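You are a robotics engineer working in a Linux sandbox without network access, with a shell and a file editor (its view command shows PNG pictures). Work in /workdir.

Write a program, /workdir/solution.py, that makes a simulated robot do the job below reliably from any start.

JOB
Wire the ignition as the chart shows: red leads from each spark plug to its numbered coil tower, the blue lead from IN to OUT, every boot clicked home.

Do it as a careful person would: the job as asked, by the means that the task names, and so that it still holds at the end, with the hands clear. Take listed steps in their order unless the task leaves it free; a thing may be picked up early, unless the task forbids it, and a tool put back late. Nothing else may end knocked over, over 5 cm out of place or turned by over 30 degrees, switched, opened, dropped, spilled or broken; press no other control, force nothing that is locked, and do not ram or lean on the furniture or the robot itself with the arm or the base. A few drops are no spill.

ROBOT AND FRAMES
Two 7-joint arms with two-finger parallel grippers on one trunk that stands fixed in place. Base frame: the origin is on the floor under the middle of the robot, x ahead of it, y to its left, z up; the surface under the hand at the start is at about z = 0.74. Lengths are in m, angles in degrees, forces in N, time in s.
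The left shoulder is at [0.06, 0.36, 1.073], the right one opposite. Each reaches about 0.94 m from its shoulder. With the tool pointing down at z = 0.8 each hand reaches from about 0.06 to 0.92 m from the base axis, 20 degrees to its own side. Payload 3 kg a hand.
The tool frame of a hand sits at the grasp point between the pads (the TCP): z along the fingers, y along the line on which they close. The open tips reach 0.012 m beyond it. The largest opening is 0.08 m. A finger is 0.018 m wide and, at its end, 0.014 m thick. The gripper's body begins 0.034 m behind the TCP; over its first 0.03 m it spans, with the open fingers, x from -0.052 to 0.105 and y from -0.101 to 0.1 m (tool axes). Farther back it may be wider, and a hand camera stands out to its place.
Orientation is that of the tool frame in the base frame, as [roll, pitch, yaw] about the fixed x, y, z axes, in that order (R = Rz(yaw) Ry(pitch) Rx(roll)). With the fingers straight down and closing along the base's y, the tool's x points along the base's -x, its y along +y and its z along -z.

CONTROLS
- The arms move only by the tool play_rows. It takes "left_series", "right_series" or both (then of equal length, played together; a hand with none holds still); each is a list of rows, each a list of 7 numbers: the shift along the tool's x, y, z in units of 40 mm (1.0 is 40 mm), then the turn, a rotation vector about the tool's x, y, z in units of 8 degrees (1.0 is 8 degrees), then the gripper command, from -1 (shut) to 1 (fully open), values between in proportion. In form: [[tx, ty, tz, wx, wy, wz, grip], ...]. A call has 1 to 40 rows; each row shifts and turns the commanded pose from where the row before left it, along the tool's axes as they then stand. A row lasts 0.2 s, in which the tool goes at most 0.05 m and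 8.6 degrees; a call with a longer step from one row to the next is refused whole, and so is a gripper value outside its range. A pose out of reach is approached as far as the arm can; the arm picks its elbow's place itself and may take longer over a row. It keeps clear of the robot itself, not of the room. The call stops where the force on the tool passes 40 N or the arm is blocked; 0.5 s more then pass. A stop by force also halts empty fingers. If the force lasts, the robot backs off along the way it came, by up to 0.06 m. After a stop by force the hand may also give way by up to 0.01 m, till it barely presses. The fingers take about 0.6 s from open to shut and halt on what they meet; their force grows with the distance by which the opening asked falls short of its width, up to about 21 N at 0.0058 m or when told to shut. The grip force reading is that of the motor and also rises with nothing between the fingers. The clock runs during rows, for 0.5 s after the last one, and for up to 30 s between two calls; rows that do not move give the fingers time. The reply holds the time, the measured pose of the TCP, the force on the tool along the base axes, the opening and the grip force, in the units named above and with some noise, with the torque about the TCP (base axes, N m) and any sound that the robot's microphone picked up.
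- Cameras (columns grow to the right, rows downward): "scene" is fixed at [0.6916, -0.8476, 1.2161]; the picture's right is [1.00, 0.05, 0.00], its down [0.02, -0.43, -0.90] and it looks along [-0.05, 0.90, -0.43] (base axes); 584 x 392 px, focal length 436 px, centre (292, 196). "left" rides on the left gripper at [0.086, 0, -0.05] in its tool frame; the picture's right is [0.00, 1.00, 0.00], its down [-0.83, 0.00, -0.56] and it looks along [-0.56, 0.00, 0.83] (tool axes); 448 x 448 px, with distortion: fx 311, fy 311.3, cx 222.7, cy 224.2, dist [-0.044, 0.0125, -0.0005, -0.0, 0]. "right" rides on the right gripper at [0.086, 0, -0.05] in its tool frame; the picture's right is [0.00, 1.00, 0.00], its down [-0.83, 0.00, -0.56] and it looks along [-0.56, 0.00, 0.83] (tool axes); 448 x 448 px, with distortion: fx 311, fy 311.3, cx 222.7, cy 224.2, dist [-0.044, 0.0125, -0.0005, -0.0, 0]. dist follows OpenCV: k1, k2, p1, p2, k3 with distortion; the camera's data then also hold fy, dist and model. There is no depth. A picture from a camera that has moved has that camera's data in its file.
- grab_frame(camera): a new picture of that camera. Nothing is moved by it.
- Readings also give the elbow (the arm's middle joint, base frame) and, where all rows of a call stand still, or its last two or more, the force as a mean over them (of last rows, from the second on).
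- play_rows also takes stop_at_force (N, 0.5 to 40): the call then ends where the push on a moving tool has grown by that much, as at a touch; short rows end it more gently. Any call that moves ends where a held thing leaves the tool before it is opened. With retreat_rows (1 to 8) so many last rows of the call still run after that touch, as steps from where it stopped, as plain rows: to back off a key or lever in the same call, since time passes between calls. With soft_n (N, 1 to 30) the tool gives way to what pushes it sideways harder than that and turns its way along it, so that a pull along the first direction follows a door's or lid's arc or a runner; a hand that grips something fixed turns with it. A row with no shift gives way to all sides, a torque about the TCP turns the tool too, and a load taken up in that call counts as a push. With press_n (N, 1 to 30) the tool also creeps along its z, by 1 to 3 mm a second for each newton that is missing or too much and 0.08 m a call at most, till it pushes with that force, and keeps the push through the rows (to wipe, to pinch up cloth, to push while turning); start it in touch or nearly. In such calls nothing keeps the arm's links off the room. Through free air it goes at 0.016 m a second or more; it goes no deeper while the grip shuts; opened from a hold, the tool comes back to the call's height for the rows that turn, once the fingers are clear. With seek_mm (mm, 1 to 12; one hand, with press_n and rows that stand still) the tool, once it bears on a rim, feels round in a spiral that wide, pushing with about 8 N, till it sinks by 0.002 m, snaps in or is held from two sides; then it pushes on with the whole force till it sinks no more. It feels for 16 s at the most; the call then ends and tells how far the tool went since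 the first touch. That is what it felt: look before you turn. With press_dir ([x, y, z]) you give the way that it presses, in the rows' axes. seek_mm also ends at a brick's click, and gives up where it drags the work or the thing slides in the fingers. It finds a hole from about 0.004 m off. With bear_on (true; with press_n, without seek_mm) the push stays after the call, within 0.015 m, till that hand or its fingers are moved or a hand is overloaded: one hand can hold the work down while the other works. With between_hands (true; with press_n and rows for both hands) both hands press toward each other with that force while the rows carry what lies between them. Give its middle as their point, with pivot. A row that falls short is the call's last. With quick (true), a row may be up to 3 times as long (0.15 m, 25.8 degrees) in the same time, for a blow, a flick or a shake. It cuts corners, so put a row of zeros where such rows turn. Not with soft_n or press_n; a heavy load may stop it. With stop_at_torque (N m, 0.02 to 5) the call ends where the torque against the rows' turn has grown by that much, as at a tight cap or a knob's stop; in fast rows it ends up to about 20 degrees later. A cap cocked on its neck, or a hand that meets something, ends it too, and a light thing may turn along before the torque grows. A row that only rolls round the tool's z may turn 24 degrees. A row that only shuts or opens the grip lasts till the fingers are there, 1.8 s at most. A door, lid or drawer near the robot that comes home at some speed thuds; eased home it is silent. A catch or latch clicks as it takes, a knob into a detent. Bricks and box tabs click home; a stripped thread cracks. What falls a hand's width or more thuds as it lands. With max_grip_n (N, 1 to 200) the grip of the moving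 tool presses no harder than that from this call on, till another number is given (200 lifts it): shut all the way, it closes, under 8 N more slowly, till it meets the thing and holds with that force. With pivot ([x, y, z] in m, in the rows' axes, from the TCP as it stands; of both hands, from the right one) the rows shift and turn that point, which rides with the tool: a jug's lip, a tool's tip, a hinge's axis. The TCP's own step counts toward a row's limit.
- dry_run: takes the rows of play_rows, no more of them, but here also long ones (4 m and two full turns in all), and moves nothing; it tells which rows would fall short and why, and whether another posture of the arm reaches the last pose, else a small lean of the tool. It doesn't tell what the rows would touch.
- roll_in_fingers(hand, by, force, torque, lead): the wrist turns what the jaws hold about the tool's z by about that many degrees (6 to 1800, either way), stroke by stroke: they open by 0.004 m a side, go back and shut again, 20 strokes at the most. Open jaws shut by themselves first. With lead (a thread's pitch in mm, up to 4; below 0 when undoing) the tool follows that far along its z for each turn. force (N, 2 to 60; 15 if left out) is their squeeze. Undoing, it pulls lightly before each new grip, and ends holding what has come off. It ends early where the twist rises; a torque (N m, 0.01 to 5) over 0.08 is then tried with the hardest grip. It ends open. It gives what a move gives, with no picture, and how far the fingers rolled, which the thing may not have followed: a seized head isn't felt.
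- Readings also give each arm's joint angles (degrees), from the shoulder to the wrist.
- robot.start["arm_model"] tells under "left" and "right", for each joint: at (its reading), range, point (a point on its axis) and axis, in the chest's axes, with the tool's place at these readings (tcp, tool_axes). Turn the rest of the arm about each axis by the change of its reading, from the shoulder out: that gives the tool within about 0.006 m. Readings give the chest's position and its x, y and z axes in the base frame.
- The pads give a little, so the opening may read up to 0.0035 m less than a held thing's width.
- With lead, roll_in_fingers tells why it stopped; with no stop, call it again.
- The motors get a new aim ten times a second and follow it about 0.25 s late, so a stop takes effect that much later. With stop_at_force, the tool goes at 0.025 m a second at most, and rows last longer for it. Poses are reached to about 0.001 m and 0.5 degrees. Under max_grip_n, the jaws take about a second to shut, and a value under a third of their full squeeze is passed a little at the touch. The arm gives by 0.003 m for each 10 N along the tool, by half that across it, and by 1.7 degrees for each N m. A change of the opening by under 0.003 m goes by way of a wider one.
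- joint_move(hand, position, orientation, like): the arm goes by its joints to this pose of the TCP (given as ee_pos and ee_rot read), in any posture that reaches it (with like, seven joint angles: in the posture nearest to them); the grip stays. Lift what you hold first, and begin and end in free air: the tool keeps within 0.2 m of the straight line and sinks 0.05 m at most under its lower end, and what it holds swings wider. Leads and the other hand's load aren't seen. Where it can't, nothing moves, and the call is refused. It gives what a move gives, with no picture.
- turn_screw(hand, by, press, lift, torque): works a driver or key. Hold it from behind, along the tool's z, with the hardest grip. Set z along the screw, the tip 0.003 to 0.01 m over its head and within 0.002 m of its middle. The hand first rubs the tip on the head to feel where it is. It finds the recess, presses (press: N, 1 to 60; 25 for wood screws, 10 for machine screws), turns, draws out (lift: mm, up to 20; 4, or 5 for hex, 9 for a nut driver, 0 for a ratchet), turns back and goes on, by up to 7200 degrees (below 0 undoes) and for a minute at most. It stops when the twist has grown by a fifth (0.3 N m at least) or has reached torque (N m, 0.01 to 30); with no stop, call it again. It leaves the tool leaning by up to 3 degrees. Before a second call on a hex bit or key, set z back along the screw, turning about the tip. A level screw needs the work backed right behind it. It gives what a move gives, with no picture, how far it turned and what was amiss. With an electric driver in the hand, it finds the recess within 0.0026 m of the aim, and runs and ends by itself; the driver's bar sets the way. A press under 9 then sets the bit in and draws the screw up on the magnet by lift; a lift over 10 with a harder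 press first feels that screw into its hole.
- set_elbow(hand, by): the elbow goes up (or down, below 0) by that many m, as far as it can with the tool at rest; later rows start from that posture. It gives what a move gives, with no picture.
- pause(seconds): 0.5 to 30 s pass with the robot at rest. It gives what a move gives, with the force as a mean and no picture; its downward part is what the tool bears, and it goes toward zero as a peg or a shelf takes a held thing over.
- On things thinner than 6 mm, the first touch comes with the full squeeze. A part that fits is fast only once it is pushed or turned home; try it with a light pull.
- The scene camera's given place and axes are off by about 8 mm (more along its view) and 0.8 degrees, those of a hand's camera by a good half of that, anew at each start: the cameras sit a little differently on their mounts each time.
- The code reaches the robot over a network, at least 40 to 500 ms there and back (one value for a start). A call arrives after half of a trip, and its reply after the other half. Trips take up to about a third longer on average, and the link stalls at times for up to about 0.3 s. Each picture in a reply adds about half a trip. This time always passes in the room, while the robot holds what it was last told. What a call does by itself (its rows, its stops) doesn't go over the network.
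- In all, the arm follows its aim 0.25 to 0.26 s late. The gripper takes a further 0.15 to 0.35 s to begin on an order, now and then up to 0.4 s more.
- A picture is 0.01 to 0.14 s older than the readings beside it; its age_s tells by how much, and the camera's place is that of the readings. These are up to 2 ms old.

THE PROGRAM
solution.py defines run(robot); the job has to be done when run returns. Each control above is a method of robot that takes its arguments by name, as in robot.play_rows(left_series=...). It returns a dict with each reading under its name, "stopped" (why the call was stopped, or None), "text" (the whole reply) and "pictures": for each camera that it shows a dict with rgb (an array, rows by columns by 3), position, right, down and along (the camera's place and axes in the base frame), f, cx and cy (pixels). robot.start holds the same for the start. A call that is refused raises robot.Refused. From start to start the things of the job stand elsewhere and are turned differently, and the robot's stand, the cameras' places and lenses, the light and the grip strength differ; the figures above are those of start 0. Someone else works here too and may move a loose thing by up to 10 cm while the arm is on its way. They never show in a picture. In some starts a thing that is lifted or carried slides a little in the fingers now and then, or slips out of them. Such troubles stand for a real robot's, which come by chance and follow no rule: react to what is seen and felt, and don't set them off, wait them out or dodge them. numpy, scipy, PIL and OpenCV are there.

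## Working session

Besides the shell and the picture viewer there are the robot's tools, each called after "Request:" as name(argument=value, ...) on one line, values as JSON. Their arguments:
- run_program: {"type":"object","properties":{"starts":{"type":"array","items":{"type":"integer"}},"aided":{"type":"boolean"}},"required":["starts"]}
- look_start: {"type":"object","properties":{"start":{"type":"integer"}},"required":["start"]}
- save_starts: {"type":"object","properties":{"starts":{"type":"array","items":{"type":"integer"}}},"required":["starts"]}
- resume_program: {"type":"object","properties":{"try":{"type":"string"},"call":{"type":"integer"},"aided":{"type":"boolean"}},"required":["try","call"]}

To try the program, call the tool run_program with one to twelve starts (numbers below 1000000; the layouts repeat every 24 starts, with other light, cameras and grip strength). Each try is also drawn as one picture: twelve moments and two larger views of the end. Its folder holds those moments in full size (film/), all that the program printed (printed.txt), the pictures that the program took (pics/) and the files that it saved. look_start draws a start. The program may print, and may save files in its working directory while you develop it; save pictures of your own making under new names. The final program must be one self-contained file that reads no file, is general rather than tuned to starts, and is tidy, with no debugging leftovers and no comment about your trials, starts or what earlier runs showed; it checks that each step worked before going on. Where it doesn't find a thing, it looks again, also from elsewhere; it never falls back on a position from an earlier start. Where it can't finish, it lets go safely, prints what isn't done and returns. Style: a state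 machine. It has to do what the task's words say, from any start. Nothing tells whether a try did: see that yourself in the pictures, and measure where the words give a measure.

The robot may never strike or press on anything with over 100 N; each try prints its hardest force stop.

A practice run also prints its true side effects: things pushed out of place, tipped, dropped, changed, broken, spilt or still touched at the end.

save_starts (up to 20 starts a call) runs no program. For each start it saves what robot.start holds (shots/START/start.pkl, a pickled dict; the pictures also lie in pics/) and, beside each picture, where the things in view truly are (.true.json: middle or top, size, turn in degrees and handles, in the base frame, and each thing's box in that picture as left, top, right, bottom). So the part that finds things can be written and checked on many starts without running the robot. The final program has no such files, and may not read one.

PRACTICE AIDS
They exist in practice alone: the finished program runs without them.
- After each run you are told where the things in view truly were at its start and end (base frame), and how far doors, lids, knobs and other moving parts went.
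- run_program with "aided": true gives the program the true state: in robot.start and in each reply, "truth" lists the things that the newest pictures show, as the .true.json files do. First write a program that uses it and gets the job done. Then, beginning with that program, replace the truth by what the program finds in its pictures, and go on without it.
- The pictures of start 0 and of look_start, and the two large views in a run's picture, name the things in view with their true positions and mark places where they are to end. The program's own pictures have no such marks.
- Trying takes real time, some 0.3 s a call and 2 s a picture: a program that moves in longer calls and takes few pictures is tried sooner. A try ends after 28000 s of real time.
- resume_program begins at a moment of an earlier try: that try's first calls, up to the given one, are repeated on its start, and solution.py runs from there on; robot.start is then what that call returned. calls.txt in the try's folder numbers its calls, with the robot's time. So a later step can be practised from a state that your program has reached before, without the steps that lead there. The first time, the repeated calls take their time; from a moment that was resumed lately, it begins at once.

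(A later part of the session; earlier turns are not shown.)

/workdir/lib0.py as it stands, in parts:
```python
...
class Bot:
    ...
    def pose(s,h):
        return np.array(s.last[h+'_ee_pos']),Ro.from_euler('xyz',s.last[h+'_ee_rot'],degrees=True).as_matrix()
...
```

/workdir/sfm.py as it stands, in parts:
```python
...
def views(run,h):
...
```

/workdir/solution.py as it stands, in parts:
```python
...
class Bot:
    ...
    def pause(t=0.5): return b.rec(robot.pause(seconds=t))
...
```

```bash
cd /workdir; grep  '^###' runs/006_start1/printed.txt | cut -c5-230
```

```text
 tcp [ 0.6504 -0.3037  0.7565] boot [0.65, -0.302, 0.749] [-0.4  1.7 -7.5] -88.0 90 F [-0.7, 0.5, 0.6] 0.0173 21.0  None
(0, 0) tcp [ 0.7862 -0.1341  0.8021] boot [0.785, -0.134, 0.795] [-1.2  0.1 -7.1] 0.0 90 F [0.1, 0.7, -0.7] 0.0173 21.0  None
out tcp [ 0.7568 -0.1345  0.8028] boot [0.755, -0.134, 0.795] [-1.8  0.5 -7.8] 0.0 90 F [-0.3, -0.3, -0.8] 0.0173 21.2  None
(2, 0) tcp [ 0.7836 -0.1342  0.8021] boot [0.782, -0.134, 0.794] [-1.6  0.2 -8.1] 0.0 90 F [1.3, 0.9, -0.3] 0.0173 21.1  None
out tcp [ 0.7566 -0.1348  0.8018] boot [0.755, -0.135, 0.794] [-1.6 -0.2 -7.8] 0.0 90 F [-0.1, 0.5, -0.4] 0.0173 21.0  None
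(4, 0) tcp [ 0.7815 -0.1332  0.8024] boot [0.78, -0.133, 0.795] [-1.5  0.2 -7.4] 0.0 90 F [-1.5, -2.2, 0.8] 0.0173 21.3  None
out tcp [ 0.7595 -0.1315  0.8032] boot [0.758, -0.131, 0.796] [-1.5  0.5 -7.2] 0.0 91 F [0.0, 0.0, -0.7] 0.0173 21.0  None
(6, 0) tcp [ 0.7719 -0.1299  0.8005] boot [0.77, -0.13, 0.793] [-1.9 -0.1 -7.5] -1.0 94 F [0.5, 0.0, -0.2] 0.0173 21.1  the force on the tool changed by as much as  None
out tcp [ 0.7577 -0.1299  0.8013] boot [0.756, -0.13, 0.793] [-1.7 -0.1 -8.3] -1.0 94 F [-0.4, 0.3, -0.7] 0.0173 21.1  None
(0, 3) tcp [ 0.7798 -0.1347  0.802 ] boot [0.778, -0.135, 0.794] [-1.8 -0.3 -8. ] -1.0 94 F [-5.3, 3.3, -3.3] 0.0173 21.0  None
out tcp [ 0.7602 -0.1367  0.8068] boot [0.758, -0.137, 0.799] [-2.2 -0.3 -7.8] 0.0 95 F [-0.1, 0.0, 0.2] 0.0173 21.5  None
(0, 5) tcp [ 0.7708 -0.1352  0.8074] boot [0.769, -0.135, 0.8] [-1.8  0.2 -7.4] -1.0 94 F [-2.0, -0.6, 1.4] 0.0173 20.8  the force on the tool changed by as much as  None
out tcp [ 0.7587 -0.135   0.8078] boot [0.757, -0.135, 0.8] [-1.7  0.  -7.8] -1.0 94 F [0.4, 1.0, 0.7] 0.0173 21.1  None
(0, -3) tcp [ 0.7817 -0.1345  0.8008] boot [0.78, -0.134, 0.793] [-1.7  0.5 -7.8] 0.0 94 F [-2.5, 2.6, 2.1] 0.0173 20.5  None
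out tcp [ 0.7592 -0.1352  0.8012] boot [0.757, -0.135, 0.793] [-2.2  0.2 -8.2] -1.0 94 F [0.2, 0.4, -0.4] 0.0173 20.6  None
(0, -5) tcp [ 0.7718 -0.1354  0.795 ] boot [0.77, -0.135, 0.787] [-1.8  0.4 -8. ] 0.0 99 F [-0.1, -0.4, -0.9] 0.0173 21.5  the force on the tool changed by as much as  None
out tcp [ 0.7586 -0.1356  0.7951] boot [0.756, -0.136, 0.787] [-2.6 -0.4 -8.1] 0.0 99 F [0.3, -0.2, -0.3] 0.0173 21.0  None
in tcp [ 0.7802 -0.1346  0.8002] boot [0.778, -0.135, 0.792] [-2.2 -0.4 -8.2] 1.0 99 F [-2.5, 1.8, -1.5] 0.0173 21.1  None
0 tcp [ 0.7816 -0.1348  0.7998] boot [0.779, -0.135, 0.792] [-2.6 -0.2 -7.8] 1.0 99 F [-2.3, 1.4, -2.5] 0.0173 21.3  None
1 tcp [ 0.7836 -0.1347  0.8002] boot [0.781, -0.135, 0.792] [-2.6 -0.3 -8.2] 1.0 99 F [-1.4, 2.1, -1.5] 0.0173 21.0  None
2 tcp [ 0.7842 -0.1345  0.7999] boot [0.782, -0.135, 0.792] [-2.2 -0.5 -7.9] 1.0 99 F [-1.0, 2.4, -3.2] 0.0173 21.2  None
3 tcp [ 0.785  -0.1347  0.8   ] boot [0.783, -0.135, 0.792] [-2.  -0.3 -8. ] 0.0 99 F [-1.4, 1.1, -2.5] 0.0173 21.1  None
4 tcp [ 0.7865 -0.1347  0.8   ] boot [0.784, -0.135, 0.792] [-2.5 -0.3 -8. ] 1.0 99 F [-2.4, 2.5, -2.9] 0.0173 21.0  None
5 tcp [ 0.7873 -0.1346  0.8001] boot [0.785, -0.134, 0.792] [-2.3  0.6 -8.1] 1.0 99 F [-1.6, 2.0, -2.5] 0.0173 20.8  None
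6 tcp [ 0.7889 -0.1344  0.8001] boot [0.786, -0.134, 0.792] [-2.9  0.4 -8.1] 0.0 99 F [-3.3, 1.1, -3.6] 0.0173 21.2  None
7 tcp [ 0.7893 -0.1343  0.8001] boot [0.787, -0.134, 0.792] [-2.3  0.3 -8.1] 0.0 99 F [-3.2, 1.9, -2.5] 0.0173 21.3  None
8 tcp [ 0.7901 -0.1344  0.8001] boot [0.788, -0.134, 0.792] [-2.1  0.4 -8.1] 1.0 99 F [-3.8, 2.1, -5.1] 0.0173 20.8  None
9 tcp [ 0.7905 -0.1344  0.8002] boot [0.788, -0.134, 0.792] [-2.5  0.4 -8.2] 1.0 98 F [-8.3, 1.5, -3.1] 0.0173 20.5  None
10 tcp [ 0.7905 -0.1344  0.8002] boot [0.788, -0.134, 0.792] [-2.5  0.4 -8.2] 1.0 98 F [-10.0, 1.6, -0.3] 0.0173 21.0  None
11 tcp [ 0.7906 -0.1343  0.8004] boot [0.788, -0.134, 0.792] [-2.6  0.3 -8.4] 1.0 98 F [-14.3, 1.1, -0.3] 0.0173 20.9  None
12 tcp [ 0.7917 -0.1342  0.8013] boot [0.788, -0.134, 0.793] [-3.7  0.2 -8.3] 1.0 95 F [-17.1, 0.9, 1.0] 0.0174 21.1  None
13 tcp [ 0.7921 -0.134   0.8013] boot [0.788, -0.134, 0.794] [-4.1  0.  -7.3] 0.0 93 F [-20.8, -0.5, 2.7] 0.0174 21.1  snap
0 tcp [ 0.7921 -0.1339  0.8013] boot [0.788, -0.134, 0.794] [-4.1 -0.1 -7.3] 0.0 93 F [-14.3, -1.4, 2.0] 0.0173 21.4  None
-1 tcp [ 0.7921 -0.134   0.8013] boot [0.788, -0.134, 0.794] [-4.1  0.  -7.3] 0.0 93 F [-10.4, 0.9, 1.0] 0.0173 21.3  None
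-2 tcp [ 0.792  -0.134   0.8013] boot [0.788, -0.134, 0.794] [-4.   0.  -7.3] 0.0 93 F [-9.7, 2.0, -0.4] 0.0173 20.5  None
-3 tcp [ 0.792  -0.134   0.8013] boot [0.788, -0.134, 0.794] [-4.   0.  -7.3] 0.0 93 F [-2.7, 2.9, -1.7] 0.0173 20.8  None
-4 tcp [ 0.792  -0.134   0.8016] boot [0.788, -0.134, 0.794] [-4.   0.  -7.6] 0.0 92 F [-0.8, 4.0, -2.3] 0.0173 21.4  None
-5 tcp [ 0.7922 -0.1341  0.802 ] boot [0.788, -0.134, 0.795] [-4.2  0.1 -7. ] 0.0 91 F [0.6, 3.4, -2.4] 0.0174 20.9  None
-6 tcp [ 0.7922 -0.1341  0.802 ] boot [0.788, -0.134, 0.795] [-4.2  0.1 -7. ] 0.0 91 F [1.1, 3.0, -1.4] 0.0174 20.7  None
-7 tcp [ 0.7921 -0.1341  0.8023] boot [0.788, -0.134, 0.795] [-4.1  0.1 -7.3] 0.0 90 F [8.5, 3.8, -2.1] 0.0174 21.3  None
-8 tcp [ 0.7877 -0.1346  0.802 ] boot [0.784, -0.135, 0.795] [-3.7 -0.4 -7. ] 0.0 90 F [0.5, 0.2, 1.0] 0.0173 21.1  pop
-9 tcp [ 0.7869 -0.1345  0.8019] boot [0.783, -0.134, 0.795] [-3.9  0.5 -6.9] 0.0 90 F [-0.6, 1.6, 1.0] 0.0173 20.9  None
-10 tcp [ 0.7856 -0.1343  0.802 ] boot [0.782, -0.135, 0.795] [-3.6 -0.7 -7. ] 0.0 90 F [-1.0, 0.5, -0.6] 0.0173 21.0  None
-11 tcp [ 0.7841 -0.1348  0.8021] boot [0.781, -0.135, 0.795] [-3.1 -0.2 -7.1] 0.0 90 F [-0.3, 0.8, -0.9] 0.0173 21.2  None
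-12 tcp [ 0.784  -0.1348  0.8019] boot [0.78, -0.135, 0.795] [-4.  -0.2 -6.9] 0.0 90 F [0.9, 1.9, 1.0] 0.0173 21.2  None
-13 tcp [ 0.7833 -0.1349  0.8021] boot [0.78, -0.135, 0.795] [-3.3 -0.1 -7.1] 0.0 90 F [1.3, 2.0, 1.3] 0.0174 21.5  None
```

```bash
cd /workdir
python3 - <<'E'
from sfm import *
for run in ['runs/004_start1','runs/005_start1','runs/006_start1']:
  for h in ('left','right'):
    for v in views(run,h): print(h,v['tag'],v['R'].T@(v['c']-v['t']), v['c']-v['t']-v['R']@[0.086,0,-0.0504],np.degrees(Ro.from_matrix(v['R'].T@v['Rc']).as_rotvec()))
E
```

```text
left start [ 0.0859  0.0003 -0.0508] [0.0001 0.0003 0.0004] [-26.7898 -26.8343  87.0955]
left above [ 0.0859 -0.0004 -0.05  ] [ 0.0003  0.0003 -0.0003] [-26.7403 -26.9129  87.0848]
left down [ 0.0856  0.     -0.0507] [-0.0001  0.0003  0.0004] [-26.749  -26.7999  87.0696]
left shut [ 0.0856  0.0001 -0.0508] [-0.0001  0.0002  0.0005] [-26.7831 -26.8731  87.1281]
left up [ 0.0858 -0.0003 -0.0503] [ 0.0003  0.0003 -0.0001] [-26.7418 -26.7922  87.1471]
left turned [ 0.086   0.0005 -0.0508] [-0.0001  0.0005  0.0004] [-26.7894 -26.847   87.0656]
left pre [ 0.0859  0.0003 -0.0509] [-0.0001  0.0003  0.0005] [-26.7219 -26.8672  87.0804]
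left in [ 0.0857  0.0003 -0.0509] [0.0001 0.0003 0.0006] [-26.7773 -26.9134  87.0835]
left after [ 0.0853  0.0003 -0.0511] [0.0005 0.0003 0.0008] [-26.7283 -26.8829  87.1134]
right start [ 0.0857 -0.0016 -0.0502] [ 0.0003 -0.0016 -0.0002] [-26.7879 -26.8224  87.0869]
right hand0 [ 0.087  -0.0004 -0.0519] [ 0.0004 -0.0018  0.    ] [-26.6611 -26.8474  87.1009]
right hand90 [ 0.087  -0.0005 -0.0519] [ 0.0005 -0.0018  0.    ] [-26.6655 -26.8519  87.0999]
right side [ 0.0873 -0.001  -0.0506] [ 0.0005 -0.0016 -0.0003] [-26.8238 -26.8224  87.109 ]
right side2 [ 0.0874 -0.0011 -0.0508] [ 0.0005 -0.0018 -0.0002] [-26.8238 -26.827   87.1039]
right side3 [ 0.0874 -0.0005 -0.0507] [ 0.     -0.0014 -0.0003] [-26.7534 -26.8898  87.0706]
left start [ 0.0859  0.0003 -0.0508] [0.0001 0.0003 0.0004] [-26.7898 -26.8343  87.0955]
right start [ 0.0857 -0.0016 -0.0502] [ 0.0003 -0.0016 -0.0002] [-26.7879 -26.8224  87.0869]
right l [ 0.086  -0.0012 -0.0503] [-0.     -0.0012 -0.0001] [-26.6959 -26.7544  87.2238]
left start [ 0.0859  0.0003 -0.0508] [0.0001 0.0003 0.0004] [-26.7898 -26.8343  87.0955]
right start [ 0.0857 -0.0016 -0.0502] [ 0.0003 -0.0016 -0.0002] [-26.7879 -26.8224  87.0869]
right pre [ 0.0857 -0.0014 -0.0499] [ 0.0004 -0.0014 -0.0004] [-26.7812 -26.9037  87.0684]
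right in [ 0.0857 -0.0014 -0.0502] [ 0.0004 -0.0014 -0.0001] [-26.7127 -26.8709  87.1264]
```

```bash
cd /workdir; df -h . | tail -1; free -g | head -2
mkdir -p src; cat > src/a_head.py <<'E'
"""Wire an ignition board: red leads from spark plugs to like-numbered towers, blue from IN to OUT."""

from dataclasses import dataclass, field
from itertools import combinations, permutations, product

import cv2
import numpy as np
from scipy import ndimage
from scipy.optimize import least_squares
from scipy.spatial import cKDTree
from scipy.spatial.transform import Rotation

HANDS = ("left", "right")
SIDE = {"left": 1.0, "right": -1.0}
UP = np.array([0.0, 0.0, 1.0])
TABLE_Z = 0.74
E
cat > src/b_rig.py <<'E'


# ----------------------------------------------------------------------------- poses and cameras
# A pose is [x, y, z, yaw, tilt, roll]: yaw is the heading in which the hand's camera looks,
# tilt leans the wrist back from that heading, roll leans it to the right.

def unit(v):
    return v / (np.linalg.norm(v, axis=-1, keepdims=True) + 1e-12)


def wrap(degrees):
    return (degrees + 180.0) % 360.0 - 180.0


def heading(yaw, pitch=0.0):
    yaw, pitch = np.radians(yaw), np.radians(pitch)
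    return np.array([np.cos(yaw) * np.cos(pitch), np.sin(yaw) * np.cos(pitch), np.sin(pitch)])


def yaw_of(v):
    return np.degrees(np.arctan2(v[..., 1], v[..., 0]))


def pose_at(point, yaw=0.0, tilt=0.0, roll=0.0):
    return np.array([*point, yaw, tilt, roll], float)


def shifted(pose, by):
    return np.concatenate([pose[:3] + by, pose[3:]])


def axes_of(pose):
    turn = Rotation.from_euler("ZXY", [pose[3], pose[5], -pose[4]], degrees=True)
    return turn.as_matrix() * [-1.0, 1.0, -1.0]


NOMINAL_EYE = np.array([0.086, 0.0, -0.0505])


def pose_looking_at(target, distance, yaw, tilt):
    """The pose whose camera has the target in the middle of its picture."""
    axes = axes_of(pose_at(target, yaw, tilt))
    eye = target - distance * heading(yaw, tilt - 56.0)
    return pose_at(eye - axes @ NOMINAL_EYE, yaw, tilt)


class Camera:
    """A hand camera: its lens, and its mount on the tool with the correction found for it."""

    def __init__(self, picture, tool_axes):
        self.lens = np.array([[picture["f"], 0, picture["cx"]],
                              [0, picture.get("fy", picture["f"]), picture["cy"]], [0, 0, 1.0]])
        self.size = picture["rgb"].shape[1::-1]
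        self.maps = cv2.initUndistortRectifyMap(self.lens, np.array(picture.get("dist", np.zeros(5))),
                                                None, self.lens, self.size, cv2.CV_32FC1)
        given = np.array([picture["right"], picture["down"], picture["along"]]).T
        self.nominal_axes = Rotation.from_matrix(tool_axes.T @ given).as_matrix()
        self.correct(np.zeros(6))

    def correct(self, correction):
        self.correction = np.array(correction)
        self.eye = NOMINAL_EYE + correction[:3]
        self.axes = self.nominal_axes @ Rotation.from_rotvec(correction[3:]).as_matrix()

    def pixels(self, tool_points):
        local = (tool_points - self.eye) @ self.axes @ self.lens.T
        return local[..., :2] / local[..., 2:]

    def free_of_fingers(self, gap):
        """Mask of the pixels that the fingers don't hide."""
        mask = np.ones(self.size[::-1], np.uint8)
        for side in (-1, 1):
            for sections in (((0.013, 0.016), (-0.010, 0.019)), ((-0.007, 0.019), (-0.036, 0.034))):
                corners = np.array([[x, side * (gap / 2 + y), z] for z, thick in sections
                                    for x in (-0.012, 0.012) for y in (-0.001, thick)])
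                cv2.fillConvexPoly(mask, cv2.convexHull(self.pixels(corners).astype(np.int32)), 0)
        return cv2.erode(mask, np.ones((5, 5), np.uint8))


class View:
    """One undistorted picture with the tool's place when it was taken."""

    def __init__(self, camera, rgb, tcp, tool_axes, gap):
        self.camera, self.tcp, self.tool_axes, self.gap = camera, tcp, tool_axes, gap
        self.rgb = cv2.remap(np.asarray(rgb, np.float32), *camera.maps, cv2.INTER_LINEAR)

    @property
    def eye(self):
        return self.tcp + self.tool_axes @ self.camera.eye

    @property
    def matrix(self):
        return self.camera.lens @ (self.tool_axes @ self.camera.axes).T

    def pixels(self, points):
        local = (points - self.eye) @ self.matrix.T
        return local[..., :2] / np.maximum(local[..., 2:], 1e-4)

    def rays(self, pixels):
        ones = np.ones(pixels.shape[:-1] + (1,))
        return np.concatenate([pixels, ones], -1) @ np.linalg.inv(self.matrix).T

    def on_plane(self, image, origin, per_column, per_row, size):
        """The image as it falls on a plane, sampled on a grid of (columns, rows)."""
        homography = self.matrix @ np.array([per_column, per_row, origin - self.eye]).T
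        return cv2.warpPerspective(image, homography, size, flags=cv2.INTER_LINEAR | cv2.WARP_INVERSE_MAP)


# ----------------------------------------------------------------------------- the arms

class Rig:
    """Moves the hands through poses and keeps the newest readings."""

    def __init__(self, robot):
        self.robot = robot
        self.reading = robot.start
        self.sounds = []
        self.aim = {hand: np.zeros(6) for hand in HANDS}
        self.aim = {hand: self.pose(hand) for hand in HANDS}
        self.opening = {hand: self.gap(hand) for hand in HANDS}
        self.cameras = {hand: Camera(self.picture(hand), self.tool_axes(hand)) for hand in HANDS}

    def tcp(self, hand):
        return np.array(self.reading[hand + "_ee_pos"], float)

    def tool_axes(self, hand):
        return Rotation.from_euler("xyz", self.reading[hand + "_ee_rot"], degrees=True).as_matrix()

    def pose(self, hand):
        turn = Rotation.from_matrix(self.tool_axes(hand) * [-1.0, 1.0, -1.0])
        yaw, roll, pitch = turn.as_euler("ZXY", degrees=True)
        near = self.aim[hand][3]
        return pose_at(self.tcp(hand), near + wrap(yaw - near), -pitch, roll)

    def gap(self, hand):
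        return float(self.reading[hand + "_finger_gap"])

    def force(self, hand):
        return np.array(self.reading[hand + "_ft_force"], float)

    def note(self, reply):
        self.reading = reply
        if reply.get("heard"):
            self.sounds.append(str(reply["heard"]))
        return reply

    def picture(self, hand):
        return self.robot.grab_frame(camera=hand)["pictures"][hand]

    def look(self, hand):
        return View(self.cameras[hand], self.picture(hand)["rgb"], self.tcp(hand), self.tool_axes(hand),
                    self.gap(hand))

    def wait(self, seconds=0.5):
        return self.note(self.robot.pause(seconds=seconds))

    def rows(self, hand, poses):
        grip = float(np.clip(self.opening[hand] / 0.04 - 1, -1, 1))
        rows = []
        for a, b in zip([self.aim[hand], *poses], poses):
            axes = axes_of(a)
            turn = Rotation.from_matrix(axes.T @ axes_of(b)).as_rotvec(degrees=True)
            rows.append([*(axes.T @ (b[:3] - a[:3]) / 0.04).tolist(), *(turn / 8).tolist(), grip])
        return rows

    def timetable(self, routes, step):
        """Each hand's route of poses, cut into the same number of short steps."""
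        knots, marks = {}, {}
        for hand, route in routes.items():
            knots[hand] = np.array([self.aim[hand], *route])
            legs = np.diff(knots[hand], axis=0)
            turn = np.linalg.norm(legs[:, 3:], axis=1) + 0.4 * np.abs(legs[:, 3:5]).min(axis=1)
            spans = np.maximum(np.linalg.norm(legs[:, :3], axis=1) / step, turn / 8.0)
            marks[hand] = np.concatenate([[0.0], np.cumsum(spans + 1e-6)])
        count = int(np.ceil(max(m[-1] for m in marks.values())))
        speeds = np.array([0.4, *[1.0] * (count - 1), 0.6, 0.25] if count > 2 else [1.0] * count)
        progress = np.cumsum(speeds) / speeds.sum()
        return {hand: list(np.array([np.interp(progress * marks[hand][-1], marks[hand], column)
                                     for column in knots[hand].T]).T) for hand in routes}

    def move_both(self, routes, step=0.045, rest=0, **options):
        """Follow the routes and rest for so many rows; False if the robot stopped on the way."""
        plan = {hand: poses + poses[-1:] * rest for hand, poses in self.timetable(routes, step).items()}
        for first in range(0, len(next(iter(plan.values()))), 40):
            part = {hand: poses[first:first + 40] for hand, poses in plan.items()}
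            series = {hand + "_series": self.rows(hand, poses) for hand, poses in part.items()}
            stopped = self.note(self.robot.play_rows(**series, **options))["stopped"]
            arrived = not stopped
            for hand, poses in part.items():
                nearest = min(reversed(poses), key=lambda pose: self.miss(hand, pose))
                self.aim[hand] = nearest if stopped else poses[-1]
                if stopped or self.miss(hand, poses[-1]) > 0.025:
                    self.aim[hand] = self.pose(hand)
                    arrived = False
            if not arrived:
                return False
        return True

    def move(self, hand, *route, **options):
        return self.move_both({hand: route}, **options)

    def miss(self, hand, pose):
        turn = Rotation.from_matrix(axes_of(pose).T @ self.tool_axes(hand)).magnitude()
        return np.linalg.norm(self.tcp(hand) - pose[:3]) + 0.15 * turn

    def set_opening(self, hand, width):
        self.opening[hand] = width
        self.move(hand, self.aim[hand])
        return self.gap(hand)
E
cat > src/dev.py <<'E'


import pickle as _pk, time as _tm
class _Rec:
    def __init__(s, robot):
        s._r = robot; s.start = robot.start; s.Refused = robot.Refused; s.log = []; s.truth = None
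        s._add('start', {}, robot.start)
    def _add(s, name, k, rep):
        d = {a: b for a, b in rep.items() if a not in ('pictures', 'text')}
        d['pictures'] = {c: dict(p, rgb=cv2.imencode('.jpg', np.ascontiguousarray(p['rgb'][..., ::-1]), [cv2.IMWRITE_JPEG_QUALITY, 96, cv2.IMWRITE_JPEG_SAMPLING_FACTOR, cv2.IMWRITE_JPEG_SAMPLING_FACTOR_444])[1].tobytes()) for c, p in rep.get('pictures', {}).items()}
        d['extra'] = [l for l in rep.get('text', '').split('\n') if not l.startswith(('left_', 'right_', 'chest', 't:', 'left joints', 'right joints', 'taken'))]
        if rep.get('truth') is not None: s.truth = rep['truth']
        s.log.append((name, k, d))
    def mark(s, tag, data=None):
        s.log.append(('mark', tag, data))
    def __getattr__(s, name):
        f = getattr(s._r, name)
        def g(**k):
            rep = f(**k); s._add(name, k, rep); return rep
        return g
_run = run
def run(robot):
    global REC
    REC = r = _Rec(robot); t = _tm.time()
    try: _run(r)
    finally:
        _pk.dump(r.log, open('log.pkl', 'wb'))
        print('\n' * 3 + ' ' * 2600 + 'real', round(_tm.time() - t), 'cpu', round(_tm.process_time()))
E
cat > src/x_collect.py <<'E'

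def run(robot):
    rig = Rig(robot)
    robot.grab_frame(camera='scene')
    def sp(y, steep):
        return pose_looking_at(np.array([0.675, y, TABLE_Z]), 0.37, 0, -22) if steep else pose_looking_at(np.array([0.665, y, TABLE_Z]), 0.39, 0, 2)
    robot.mark('survey')
    for i, (yl, yr) in enumerate([(0.40, -0.08), (0.28, -0.20), (0.16, -0.32), (0.04, -0.44)]):
        ok = rig.move_both({'left': [sp(yl, i % 2 == 0)], 'right': [sp(yr, i % 2 == 0)]}, rest=2)
        print(ok, [np.round(rig.pose(h) - rig.aim[h], 4) for h in HANDS])
        for h in HANDS: rig.look(h)
        rig.wait(); print(ok, [np.round(rig.pose(h) - rig.aim[h], 4) for h in HANDS])
    for h, o in (('right', 'left'), ('left', 'right')):
        robot.mark('cal' + h)
        rig.move(o, pose_at([0.45, 0.42 * SIDE[o], 1.02]))
        for yaw, tilt, d in [(0, 0, 0.24), (-40, 12, 0.23), (0, 30, 0.21), (35, 14, 0.23)]:
            ok = rig.move(h, pose_looking_at(np.array([0.83, 0.115 * SIDE[h], 0.84]), d, yaw * SIDE[h], tilt), rest=2)
            print(ok, np.round(rig.pose(h) - rig.aim[h], 4))
            rig.look(h)
            rig.wait(); print(ok, np.round(rig.pose(h) - rig.aim[h], 4))
E
cat src/a_head.py src/b_rig.py src/x_collect.py src/dev.py > solution.py
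```

```text
/dev/vda        252G  1.6G   80G   2% /
               total        used        free      shared  buff/cache   available
Mem:               3           0           3           0           0           3
```

Request:
run_program(starts=[0,4,8,15], aided=true)

```text
start 0: the program ran to its end; ended at 56 s after 45 calls; force stops 0; side effects: none; picture: runs/007_start0/film.png
truly, at the start (base frame, m): red lead middle [0.638, 0.23, 0.748]; black lead boot middle [0.579, 0.347, 0.749], turned 11.0 degrees; black lead boot middle [0.673, 0.351, 0.75], turned 3.0 degrees; red lead middle [0.56, -0.119, 0.744]; black lead boot middle [0.579, 0.005, 0.749], turned -26.0 degrees; black lead boot middle [0.644, -0.026, 0.749], turned -25.0 degrees; red lead middle [0.656, -0.255, 0.744]; black lead boot middle [0.647, -0.377, 0.749], turned -171.0 degrees; black lead boot middle [0.718, -0.366, 0.749], turned -171.0 degrees; red lead middle [0.668, 0.18, 0.744]; black lead boot middle [0.68, 0.056, 0.749], turned -158.0 degrees; black lead boot middle [0.746, 0.084, 0.749], turned -157.0 degrees; blue lead middle [0.754, -0.362, 0.751]; blue lead boot middle [0.708, -0.275, 0.749], turned 10.0 degrees; blue lead boot middle [0.779, -0.263, 0.749], turned 10.0 degrees
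truly, at the end (base frame, m): red lead middle [0.638, 0.23, 0.748]; black lead boot middle [0.579, 0.347, 0.749], turned 11.0 degrees; black lead boot middle [0.673, 0.351, 0.75], turned 3.0 degrees; red lead middle [0.56, -0.119, 0.744]; black lead boot middle [0.579, 0.005, 0.749], turned -26.0 degrees; black lead boot middle [0.644, -0.026, 0.749], turned -25.0 degrees; red lead middle [0.656, -0.255, 0.744]; black lead boot middle [0.647, -0.377, 0.749], turned -171.0 degrees; black lead boot middle [0.718, -0.366, 0.749], turned -171.0 degrees; red lead middle [0.668, 0.18, 0.744]; black lead boot middle [0.68, 0.056, 0.749], turned -158.0 degrees; black lead boot middle [0.746, 0.084, 0.749], turned -157.0 degrees; blue lead middle [0.754, -0.362, 0.751]; blue lead boot middle [0.708, -0.275, 0.749], turned 10.0 degrees; blue lead boot middle [0.779, -0.263, 0.749], turned 10.0 degrees; wiring chart middle [1.079, -0.029, 0.873], turned -82.0 degrees
                                                                                                                                                                                                                                                                                                                                                                                                                                                                                                                                                                                                                                                                                                                                                                                                                                                                                                                                                                                                                                                                                                                                                                                                                                                                                                                                                                                                                                                                                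                                                                                                                                                                                                                                                                                                                                                                                                                                                                                                                                                                                                                                                                                                                                                                                                                                                                                                                                                                                                                                                                                                      real 42 cpu 1

start 4: the program ran to its end; ended at 67 s after 45 calls; force stops 0; side effects: none; picture: runs/007_start4/film.png
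truly, at the start (base frame, m): red lead middle [0.645, 0.239, 0.744]; black lead boot middle [0.6, 0.327, 0.749], turned 35.0 degrees; black lead boot middle [0.659, 0.368, 0.749], turned 35.0 degrees; red lead middle [0.598, -0.035, 0.744]; black lead boot middle [0.612, 0.089, 0.749], turned -23.0 degrees; black lead boot middle [0.678, 0.061, 0.749], turned -23.0 degrees; red lead middle [0.655, -0.304, 0.745]; black lead boot middle [0.603, -0.404, 0.749], turned 155.0 degrees; black lead boot middle [0.668, -0.435, 0.749], turned 155.0 degrees; red lead middle [0.693, 0.306, 0.748]; black lead boot middle [0.611, 0.21, 0.749], turned 159.0 degrees; black lead boot middle [0.679, 0.184, 0.749], turned 159.0 degrees; blue lead middle [0.711, -0.347, 0.744]; blue lead boot middle [0.7, -0.247, 0.749], turned -14.0 degrees; blue lead boot middle [0.77, -0.265, 0.749], turned -14.0 degrees
truly, at the end (base frame, m): red lead middle [0.645, 0.239, 0.744]; black lead boot middle [0.6, 0.327, 0.749], turned 35.0 degrees; black lead boot middle [0.659, 0.368, 0.749], turned 35.0 degrees; red lead middle [0.598, -0.035, 0.744]; black lead boot middle [0.612, 0.089, 0.749], turned -23.0 degrees; black lead boot middle [0.678, 0.061, 0.749], turned -23.0 degrees; red lead middle [0.655, -0.304, 0.745]; black lead boot middle [0.603, -0.404, 0.749], turned 155.0 degrees; black lead boot middle [0.668, -0.435, 0.749], turned 155.0 degrees; red lead middle [0.693, 0.306, 0.748]; black lead boot middle [0.611, 0.21, 0.749], turned 159.0 degrees; black lead boot middle [0.679, 0.184, 0.749], turned 159.0 degrees; blue lead middle [0.711, -0.347, 0.744]; blue lead boot middle [0.7, -0.247, 0.749], turned -14.0 degrees; blue lead boot middle [0.77, -0.265, 0.749], turned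 -14.0 degrees; wiring chart middle [1.071, -0.072, 0.873], turned -96.0 degrees
                                                                                                                                                                                                                                                                                                                                                                                                                                                                                                                                                                                                                                                                                                                                                                                                                                                                                                                                                                                                                                                                                                                                                                                                                                                                                                                                                                                                                                                                                                                                                                                                                                                                                                                                                                                                                                                                                                                                                                                                                                                                                                                                                                                                                                                                                                                                                                                                               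                                                                                                                                                                       real 49 cpu 1

start 8: the program ran to its end; ended at 72 s after 45 calls; force stops 0; side effects: none; picture: runs/007_start8/film.png
truly, at the start (base frame, m): red lead middle [0.642, 0.257, 0.744]; black lead boot middle [0.586, 0.363, 0.749], turned 17.0 degrees; black lead boot middle [0.655, 0.385, 0.749], turned 17.0 degrees; red lead middle [0.677, -0.109, 0.751]; black lead boot middle [0.661, -0.034, 0.749], turned 34.0 degrees; black lead boot middle [0.721, 0.006, 0.749], turned 33.0 degrees; red lead middle [0.662, -0.206, 0.744]; black lead boot middle [0.576, -0.296, 0.749], turned 153.0 degrees; black lead boot middle [0.64, -0.329, 0.749], turned 153.0 degrees; red lead middle [0.717, 0.298, 0.744]; black lead boot middle [0.689, 0.177, 0.749], turned -176.0 degrees; black lead boot middle [0.761, 0.181, 0.749], turned -176.0 degrees; blue lead middle [0.694, -0.274, 0.744]; blue lead boot middle [0.679, -0.175, 0.749], turned -12.0 degrees; blue lead boot middle [0.749, -0.189, 0.749], turned -12.0 degrees
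truly, at the end (base frame, m): red lead middle [0.642, 0.257, 0.744]; black lead boot middle [0.586, 0.363, 0.749], turned 17.0 degrees; black lead boot middle [0.655, 0.385, 0.749], turned 17.0 degrees; red lead middle [0.677, -0.109, 0.751]; black lead boot middle [0.661, -0.034, 0.749], turned 34.0 degrees; black lead boot middle [0.721, 0.006, 0.749], turned 33.0 degrees; red lead middle [0.662, -0.206, 0.744]; black lead boot middle [0.576, -0.296, 0.749], turned 153.0 degrees; black lead boot middle [0.64, -0.329, 0.749], turned 153.0 degrees; red lead middle [0.717, 0.298, 0.744]; black lead boot middle [0.689, 0.177, 0.749], turned -176.0 degrees; black lead boot middle [0.761, 0.181, 0.749], turned -176.0 degrees; blue lead middle [0.694, -0.274, 0.744]; blue lead boot middle [0.679, -0.175, 0.749], turned -12.0 degrees; blue lead boot middle [0.749, -0.189, 0.749], turned -12.0 degrees; wiring chart middle [1.081, -0.11, 0.873], turned -88.0 degrees
                                                                                                                                                                                                                                                                                                                                                                                                                                                                                                                                                                                                                                                                                                                                                                                                                                                                                                                                                                                                                                                                                                                                                                                                                                                                                                                                                                                                                                                                              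                                                                                                                                                                                                                                                                                                                                                                                                                                                                                                                                                                                                                                                                                                                                                                                                                                                                                                                                                                                                                                                                                                        real 51 cpu 1

start 15: the program ran to its end; ended at 63 s after 45 calls; force stops 0; side effects: none; picture: runs/007_start15/film.png
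truly, at the start (base frame, m): red lead middle [0.63, 0.238, 0.744]; black lead boot middle [0.573, 0.353, 0.749], turned 10.0 degrees; black lead boot middle [0.657, 0.359, 0.749], turned 6.0 degrees; red lead middle [0.601, -0.131, 0.746]; black lead boot middle [0.596, -0.006, 0.749], turned -14.0 degrees; black lead boot middle [0.665, -0.024, 0.749], turned -14.0 degrees; red lead middle [0.617, -0.209, 0.746]; black lead boot middle [0.567, -0.324, 0.749], turned 174.0 degrees; black lead boot middle [0.639, -0.331, 0.749], turned 173.0 degrees; red lead middle [0.709, 0.26, 0.749]; black lead boot middle [0.792, 0.177, 0.766], turned -122.0 degrees; black lead boot middle [0.785, 0.176, 0.749], turned -153.0 degrees; blue lead middle [0.698, -0.354, 0.744]; blue lead boot middle [0.723, -0.256, 0.749], turned -35.0 degrees; blue lead boot middle [0.781, -0.298, 0.749], turned -35.0 degrees
truly, at the end (base frame, m): red lead middle [0.63, 0.238, 0.744]; black lead boot middle [0.573, 0.353, 0.749], turned 10.0 degrees; black lead boot middle [0.657, 0.359, 0.749], turned 6.0 degrees; red lead middle [0.601, -0.131, 0.746]; black lead boot middle [0.596, -0.006, 0.749], turned -14.0 degrees; black lead boot middle [0.665, -0.024, 0.749], turned -14.0 degrees; red lead middle [0.617, -0.209, 0.746]; black lead boot middle [0.567, -0.324, 0.749], turned 174.0 degrees; black lead boot middle [0.639, -0.331, 0.749], turned 173.0 degrees; red lead middle [0.709, 0.26, 0.749]; black lead boot middle [0.792, 0.177, 0.766], turned -122.0 degrees; black lead boot middle [0.785, 0.176, 0.749], turned -153.0 degrees; blue lead middle [0.698, -0.354, 0.744]; blue lead boot middle [0.723, -0.256, 0.749], turned -35.0 degrees; blue lead boot middle [0.781, -0.298,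 0.749], turned -35.0 degrees; wiring chart middle [1.077, -0.065, 0.873], turned -97.0 degrees
                                                                                                                                                                                                                                                                                                                                                                                                                                                                                                                                                                                                                                                                                                                                                                                                                                                                                                                                                                                                                                                                                                                                                                                                                                                                                                                                                                                                                                                                                                                                                                                                                                                                                                                                                                                                                                                                                                                                                                                                                                                                                                                                                                                                                                                                                                                                                                                                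                                                                                                                                                                                      real 47 cpu 1
```

```bash
cd /workdir; ls runs; cut -c1-200 runs/007_start0/printed.txt; du -sh runs/007*
```

```text
003_start1
004_start1
005_start1
006_start1
007_start0
007_start15
007_start4
007_start8
True [array([-0.0004,  0.0007,  0.0004,  0.    ,  0.2   ,  0.    ]), array([-0.0009, -0.0003, -0.0008, -0.0625, -0.    , -0.0927])]
True [array([-0.0004,  0.0006,  0.0005, -0.0371,  0.2   ,  0.0928]), array([-0.0009, -0.0004, -0.0007, -0.0625, -0.    , -0.0927])]
True [array([-0.0009, -0.0002,  0.0003,  0.1   ,  0.1   ,  0.    ]), array([-0.0007, -0.0009,  0.0003,  0.    , -0.1   ,  0.    ])]
True [array([-0.0008, -0.0001,  0.0002,  0.1   ,  0.1   ,  0.    ]), array([-0.0006, -0.0008,  0.0002,  0.    , -0.2   ,  0.    ])]
True [array([-0.0015,  0.0002,  0.0004,  0.0376, -0.1   , -0.0927]), array([-0.0001, -0.0005, -0.0004,  0.1   , -0.1   ,  0.    ])]
True [array([-0.0015,  0.0002,  0.0004,  0.0376, -0.1   , -0.0927]), array([-0.0005, -0.0004, -0.0003,  0.1   , -0.1   ,  0.    ])]
True [array([-0.0003,  0.0004,  0.0005,  0.2   , -0.1   ,  0.    ]), array([ 4.e-04,  2.e-04, -1.e-04, -2.e-01,  0.e+00,  0.e+00])]
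True [array([-0.0002,  0.0005,  0.0004,  0.2   , -0.1   ,  0.    ]), array([ 4.e-04,  2.e-04, -1.e-04, -2.e-01,  0.e+00,  0.e+00])]
True [ 0.0004 -0.0006  0.0002 -0.1002 -0.1     0.1   ]
True [ 0.0003 -0.0006  0.     -0.1002 -0.1     0.1   ]
True [ 0.0006 -0.0009  0.0003 -0.221   0.1    -0.0978]
True [ 6.00e-04 -8.00e-04  1.00e-04 -2.21e-01  1.00e-01 -9.78e-02]
True [ 3.000e-04 -8.000e-04 -1.000e-04  9.910e-02 -2.998e-01  1.737e-01]
True [ 0.0003 -0.0008 -0.      0.0991 -0.2998  0.1737]
True [ 0.0004 -0.0005  0.0002 -0.0242  0.     -0.097 ]
True [ 0.0005 -0.0005  0.0003 -0.0242  0.     -0.097 ]
True [ 0.0005 -0.0006  0.     -0.1    -0.      0.2   ]
True [ 0.0004 -0.0005  0.     -0.1    -0.      0.2   ]
True [-3.000e-04 -2.000e-04  5.000e-04  2.797e-01 -3.000e-01 -9.790e-02]
True [-4.000e-04 -2.000e-04  3.000e-04  2.797e-01 -3.000e-01 -9.790e-02]
True [ 0.0003  0.      0.0004 -0.0503 -0.2     0.0868]
True [ 3.00e-04  1.00e-04  3.00e-04 -5.03e-02 -2.00e-01  8.68e-02]
True [ 0.0002 -0.0002 -0.0006 -0.1242  0.     -0.097 ]
True [ 2.000e-04 -1.000e-04 -5.000e-04 -1.242e-01  0.000e+00 -9.700e-02]



                                                                                                                                                                                                        
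13M	runs/007_start0
13M	runs/007_start15
13M	runs/007_start4
13M	runs/007_start8
```

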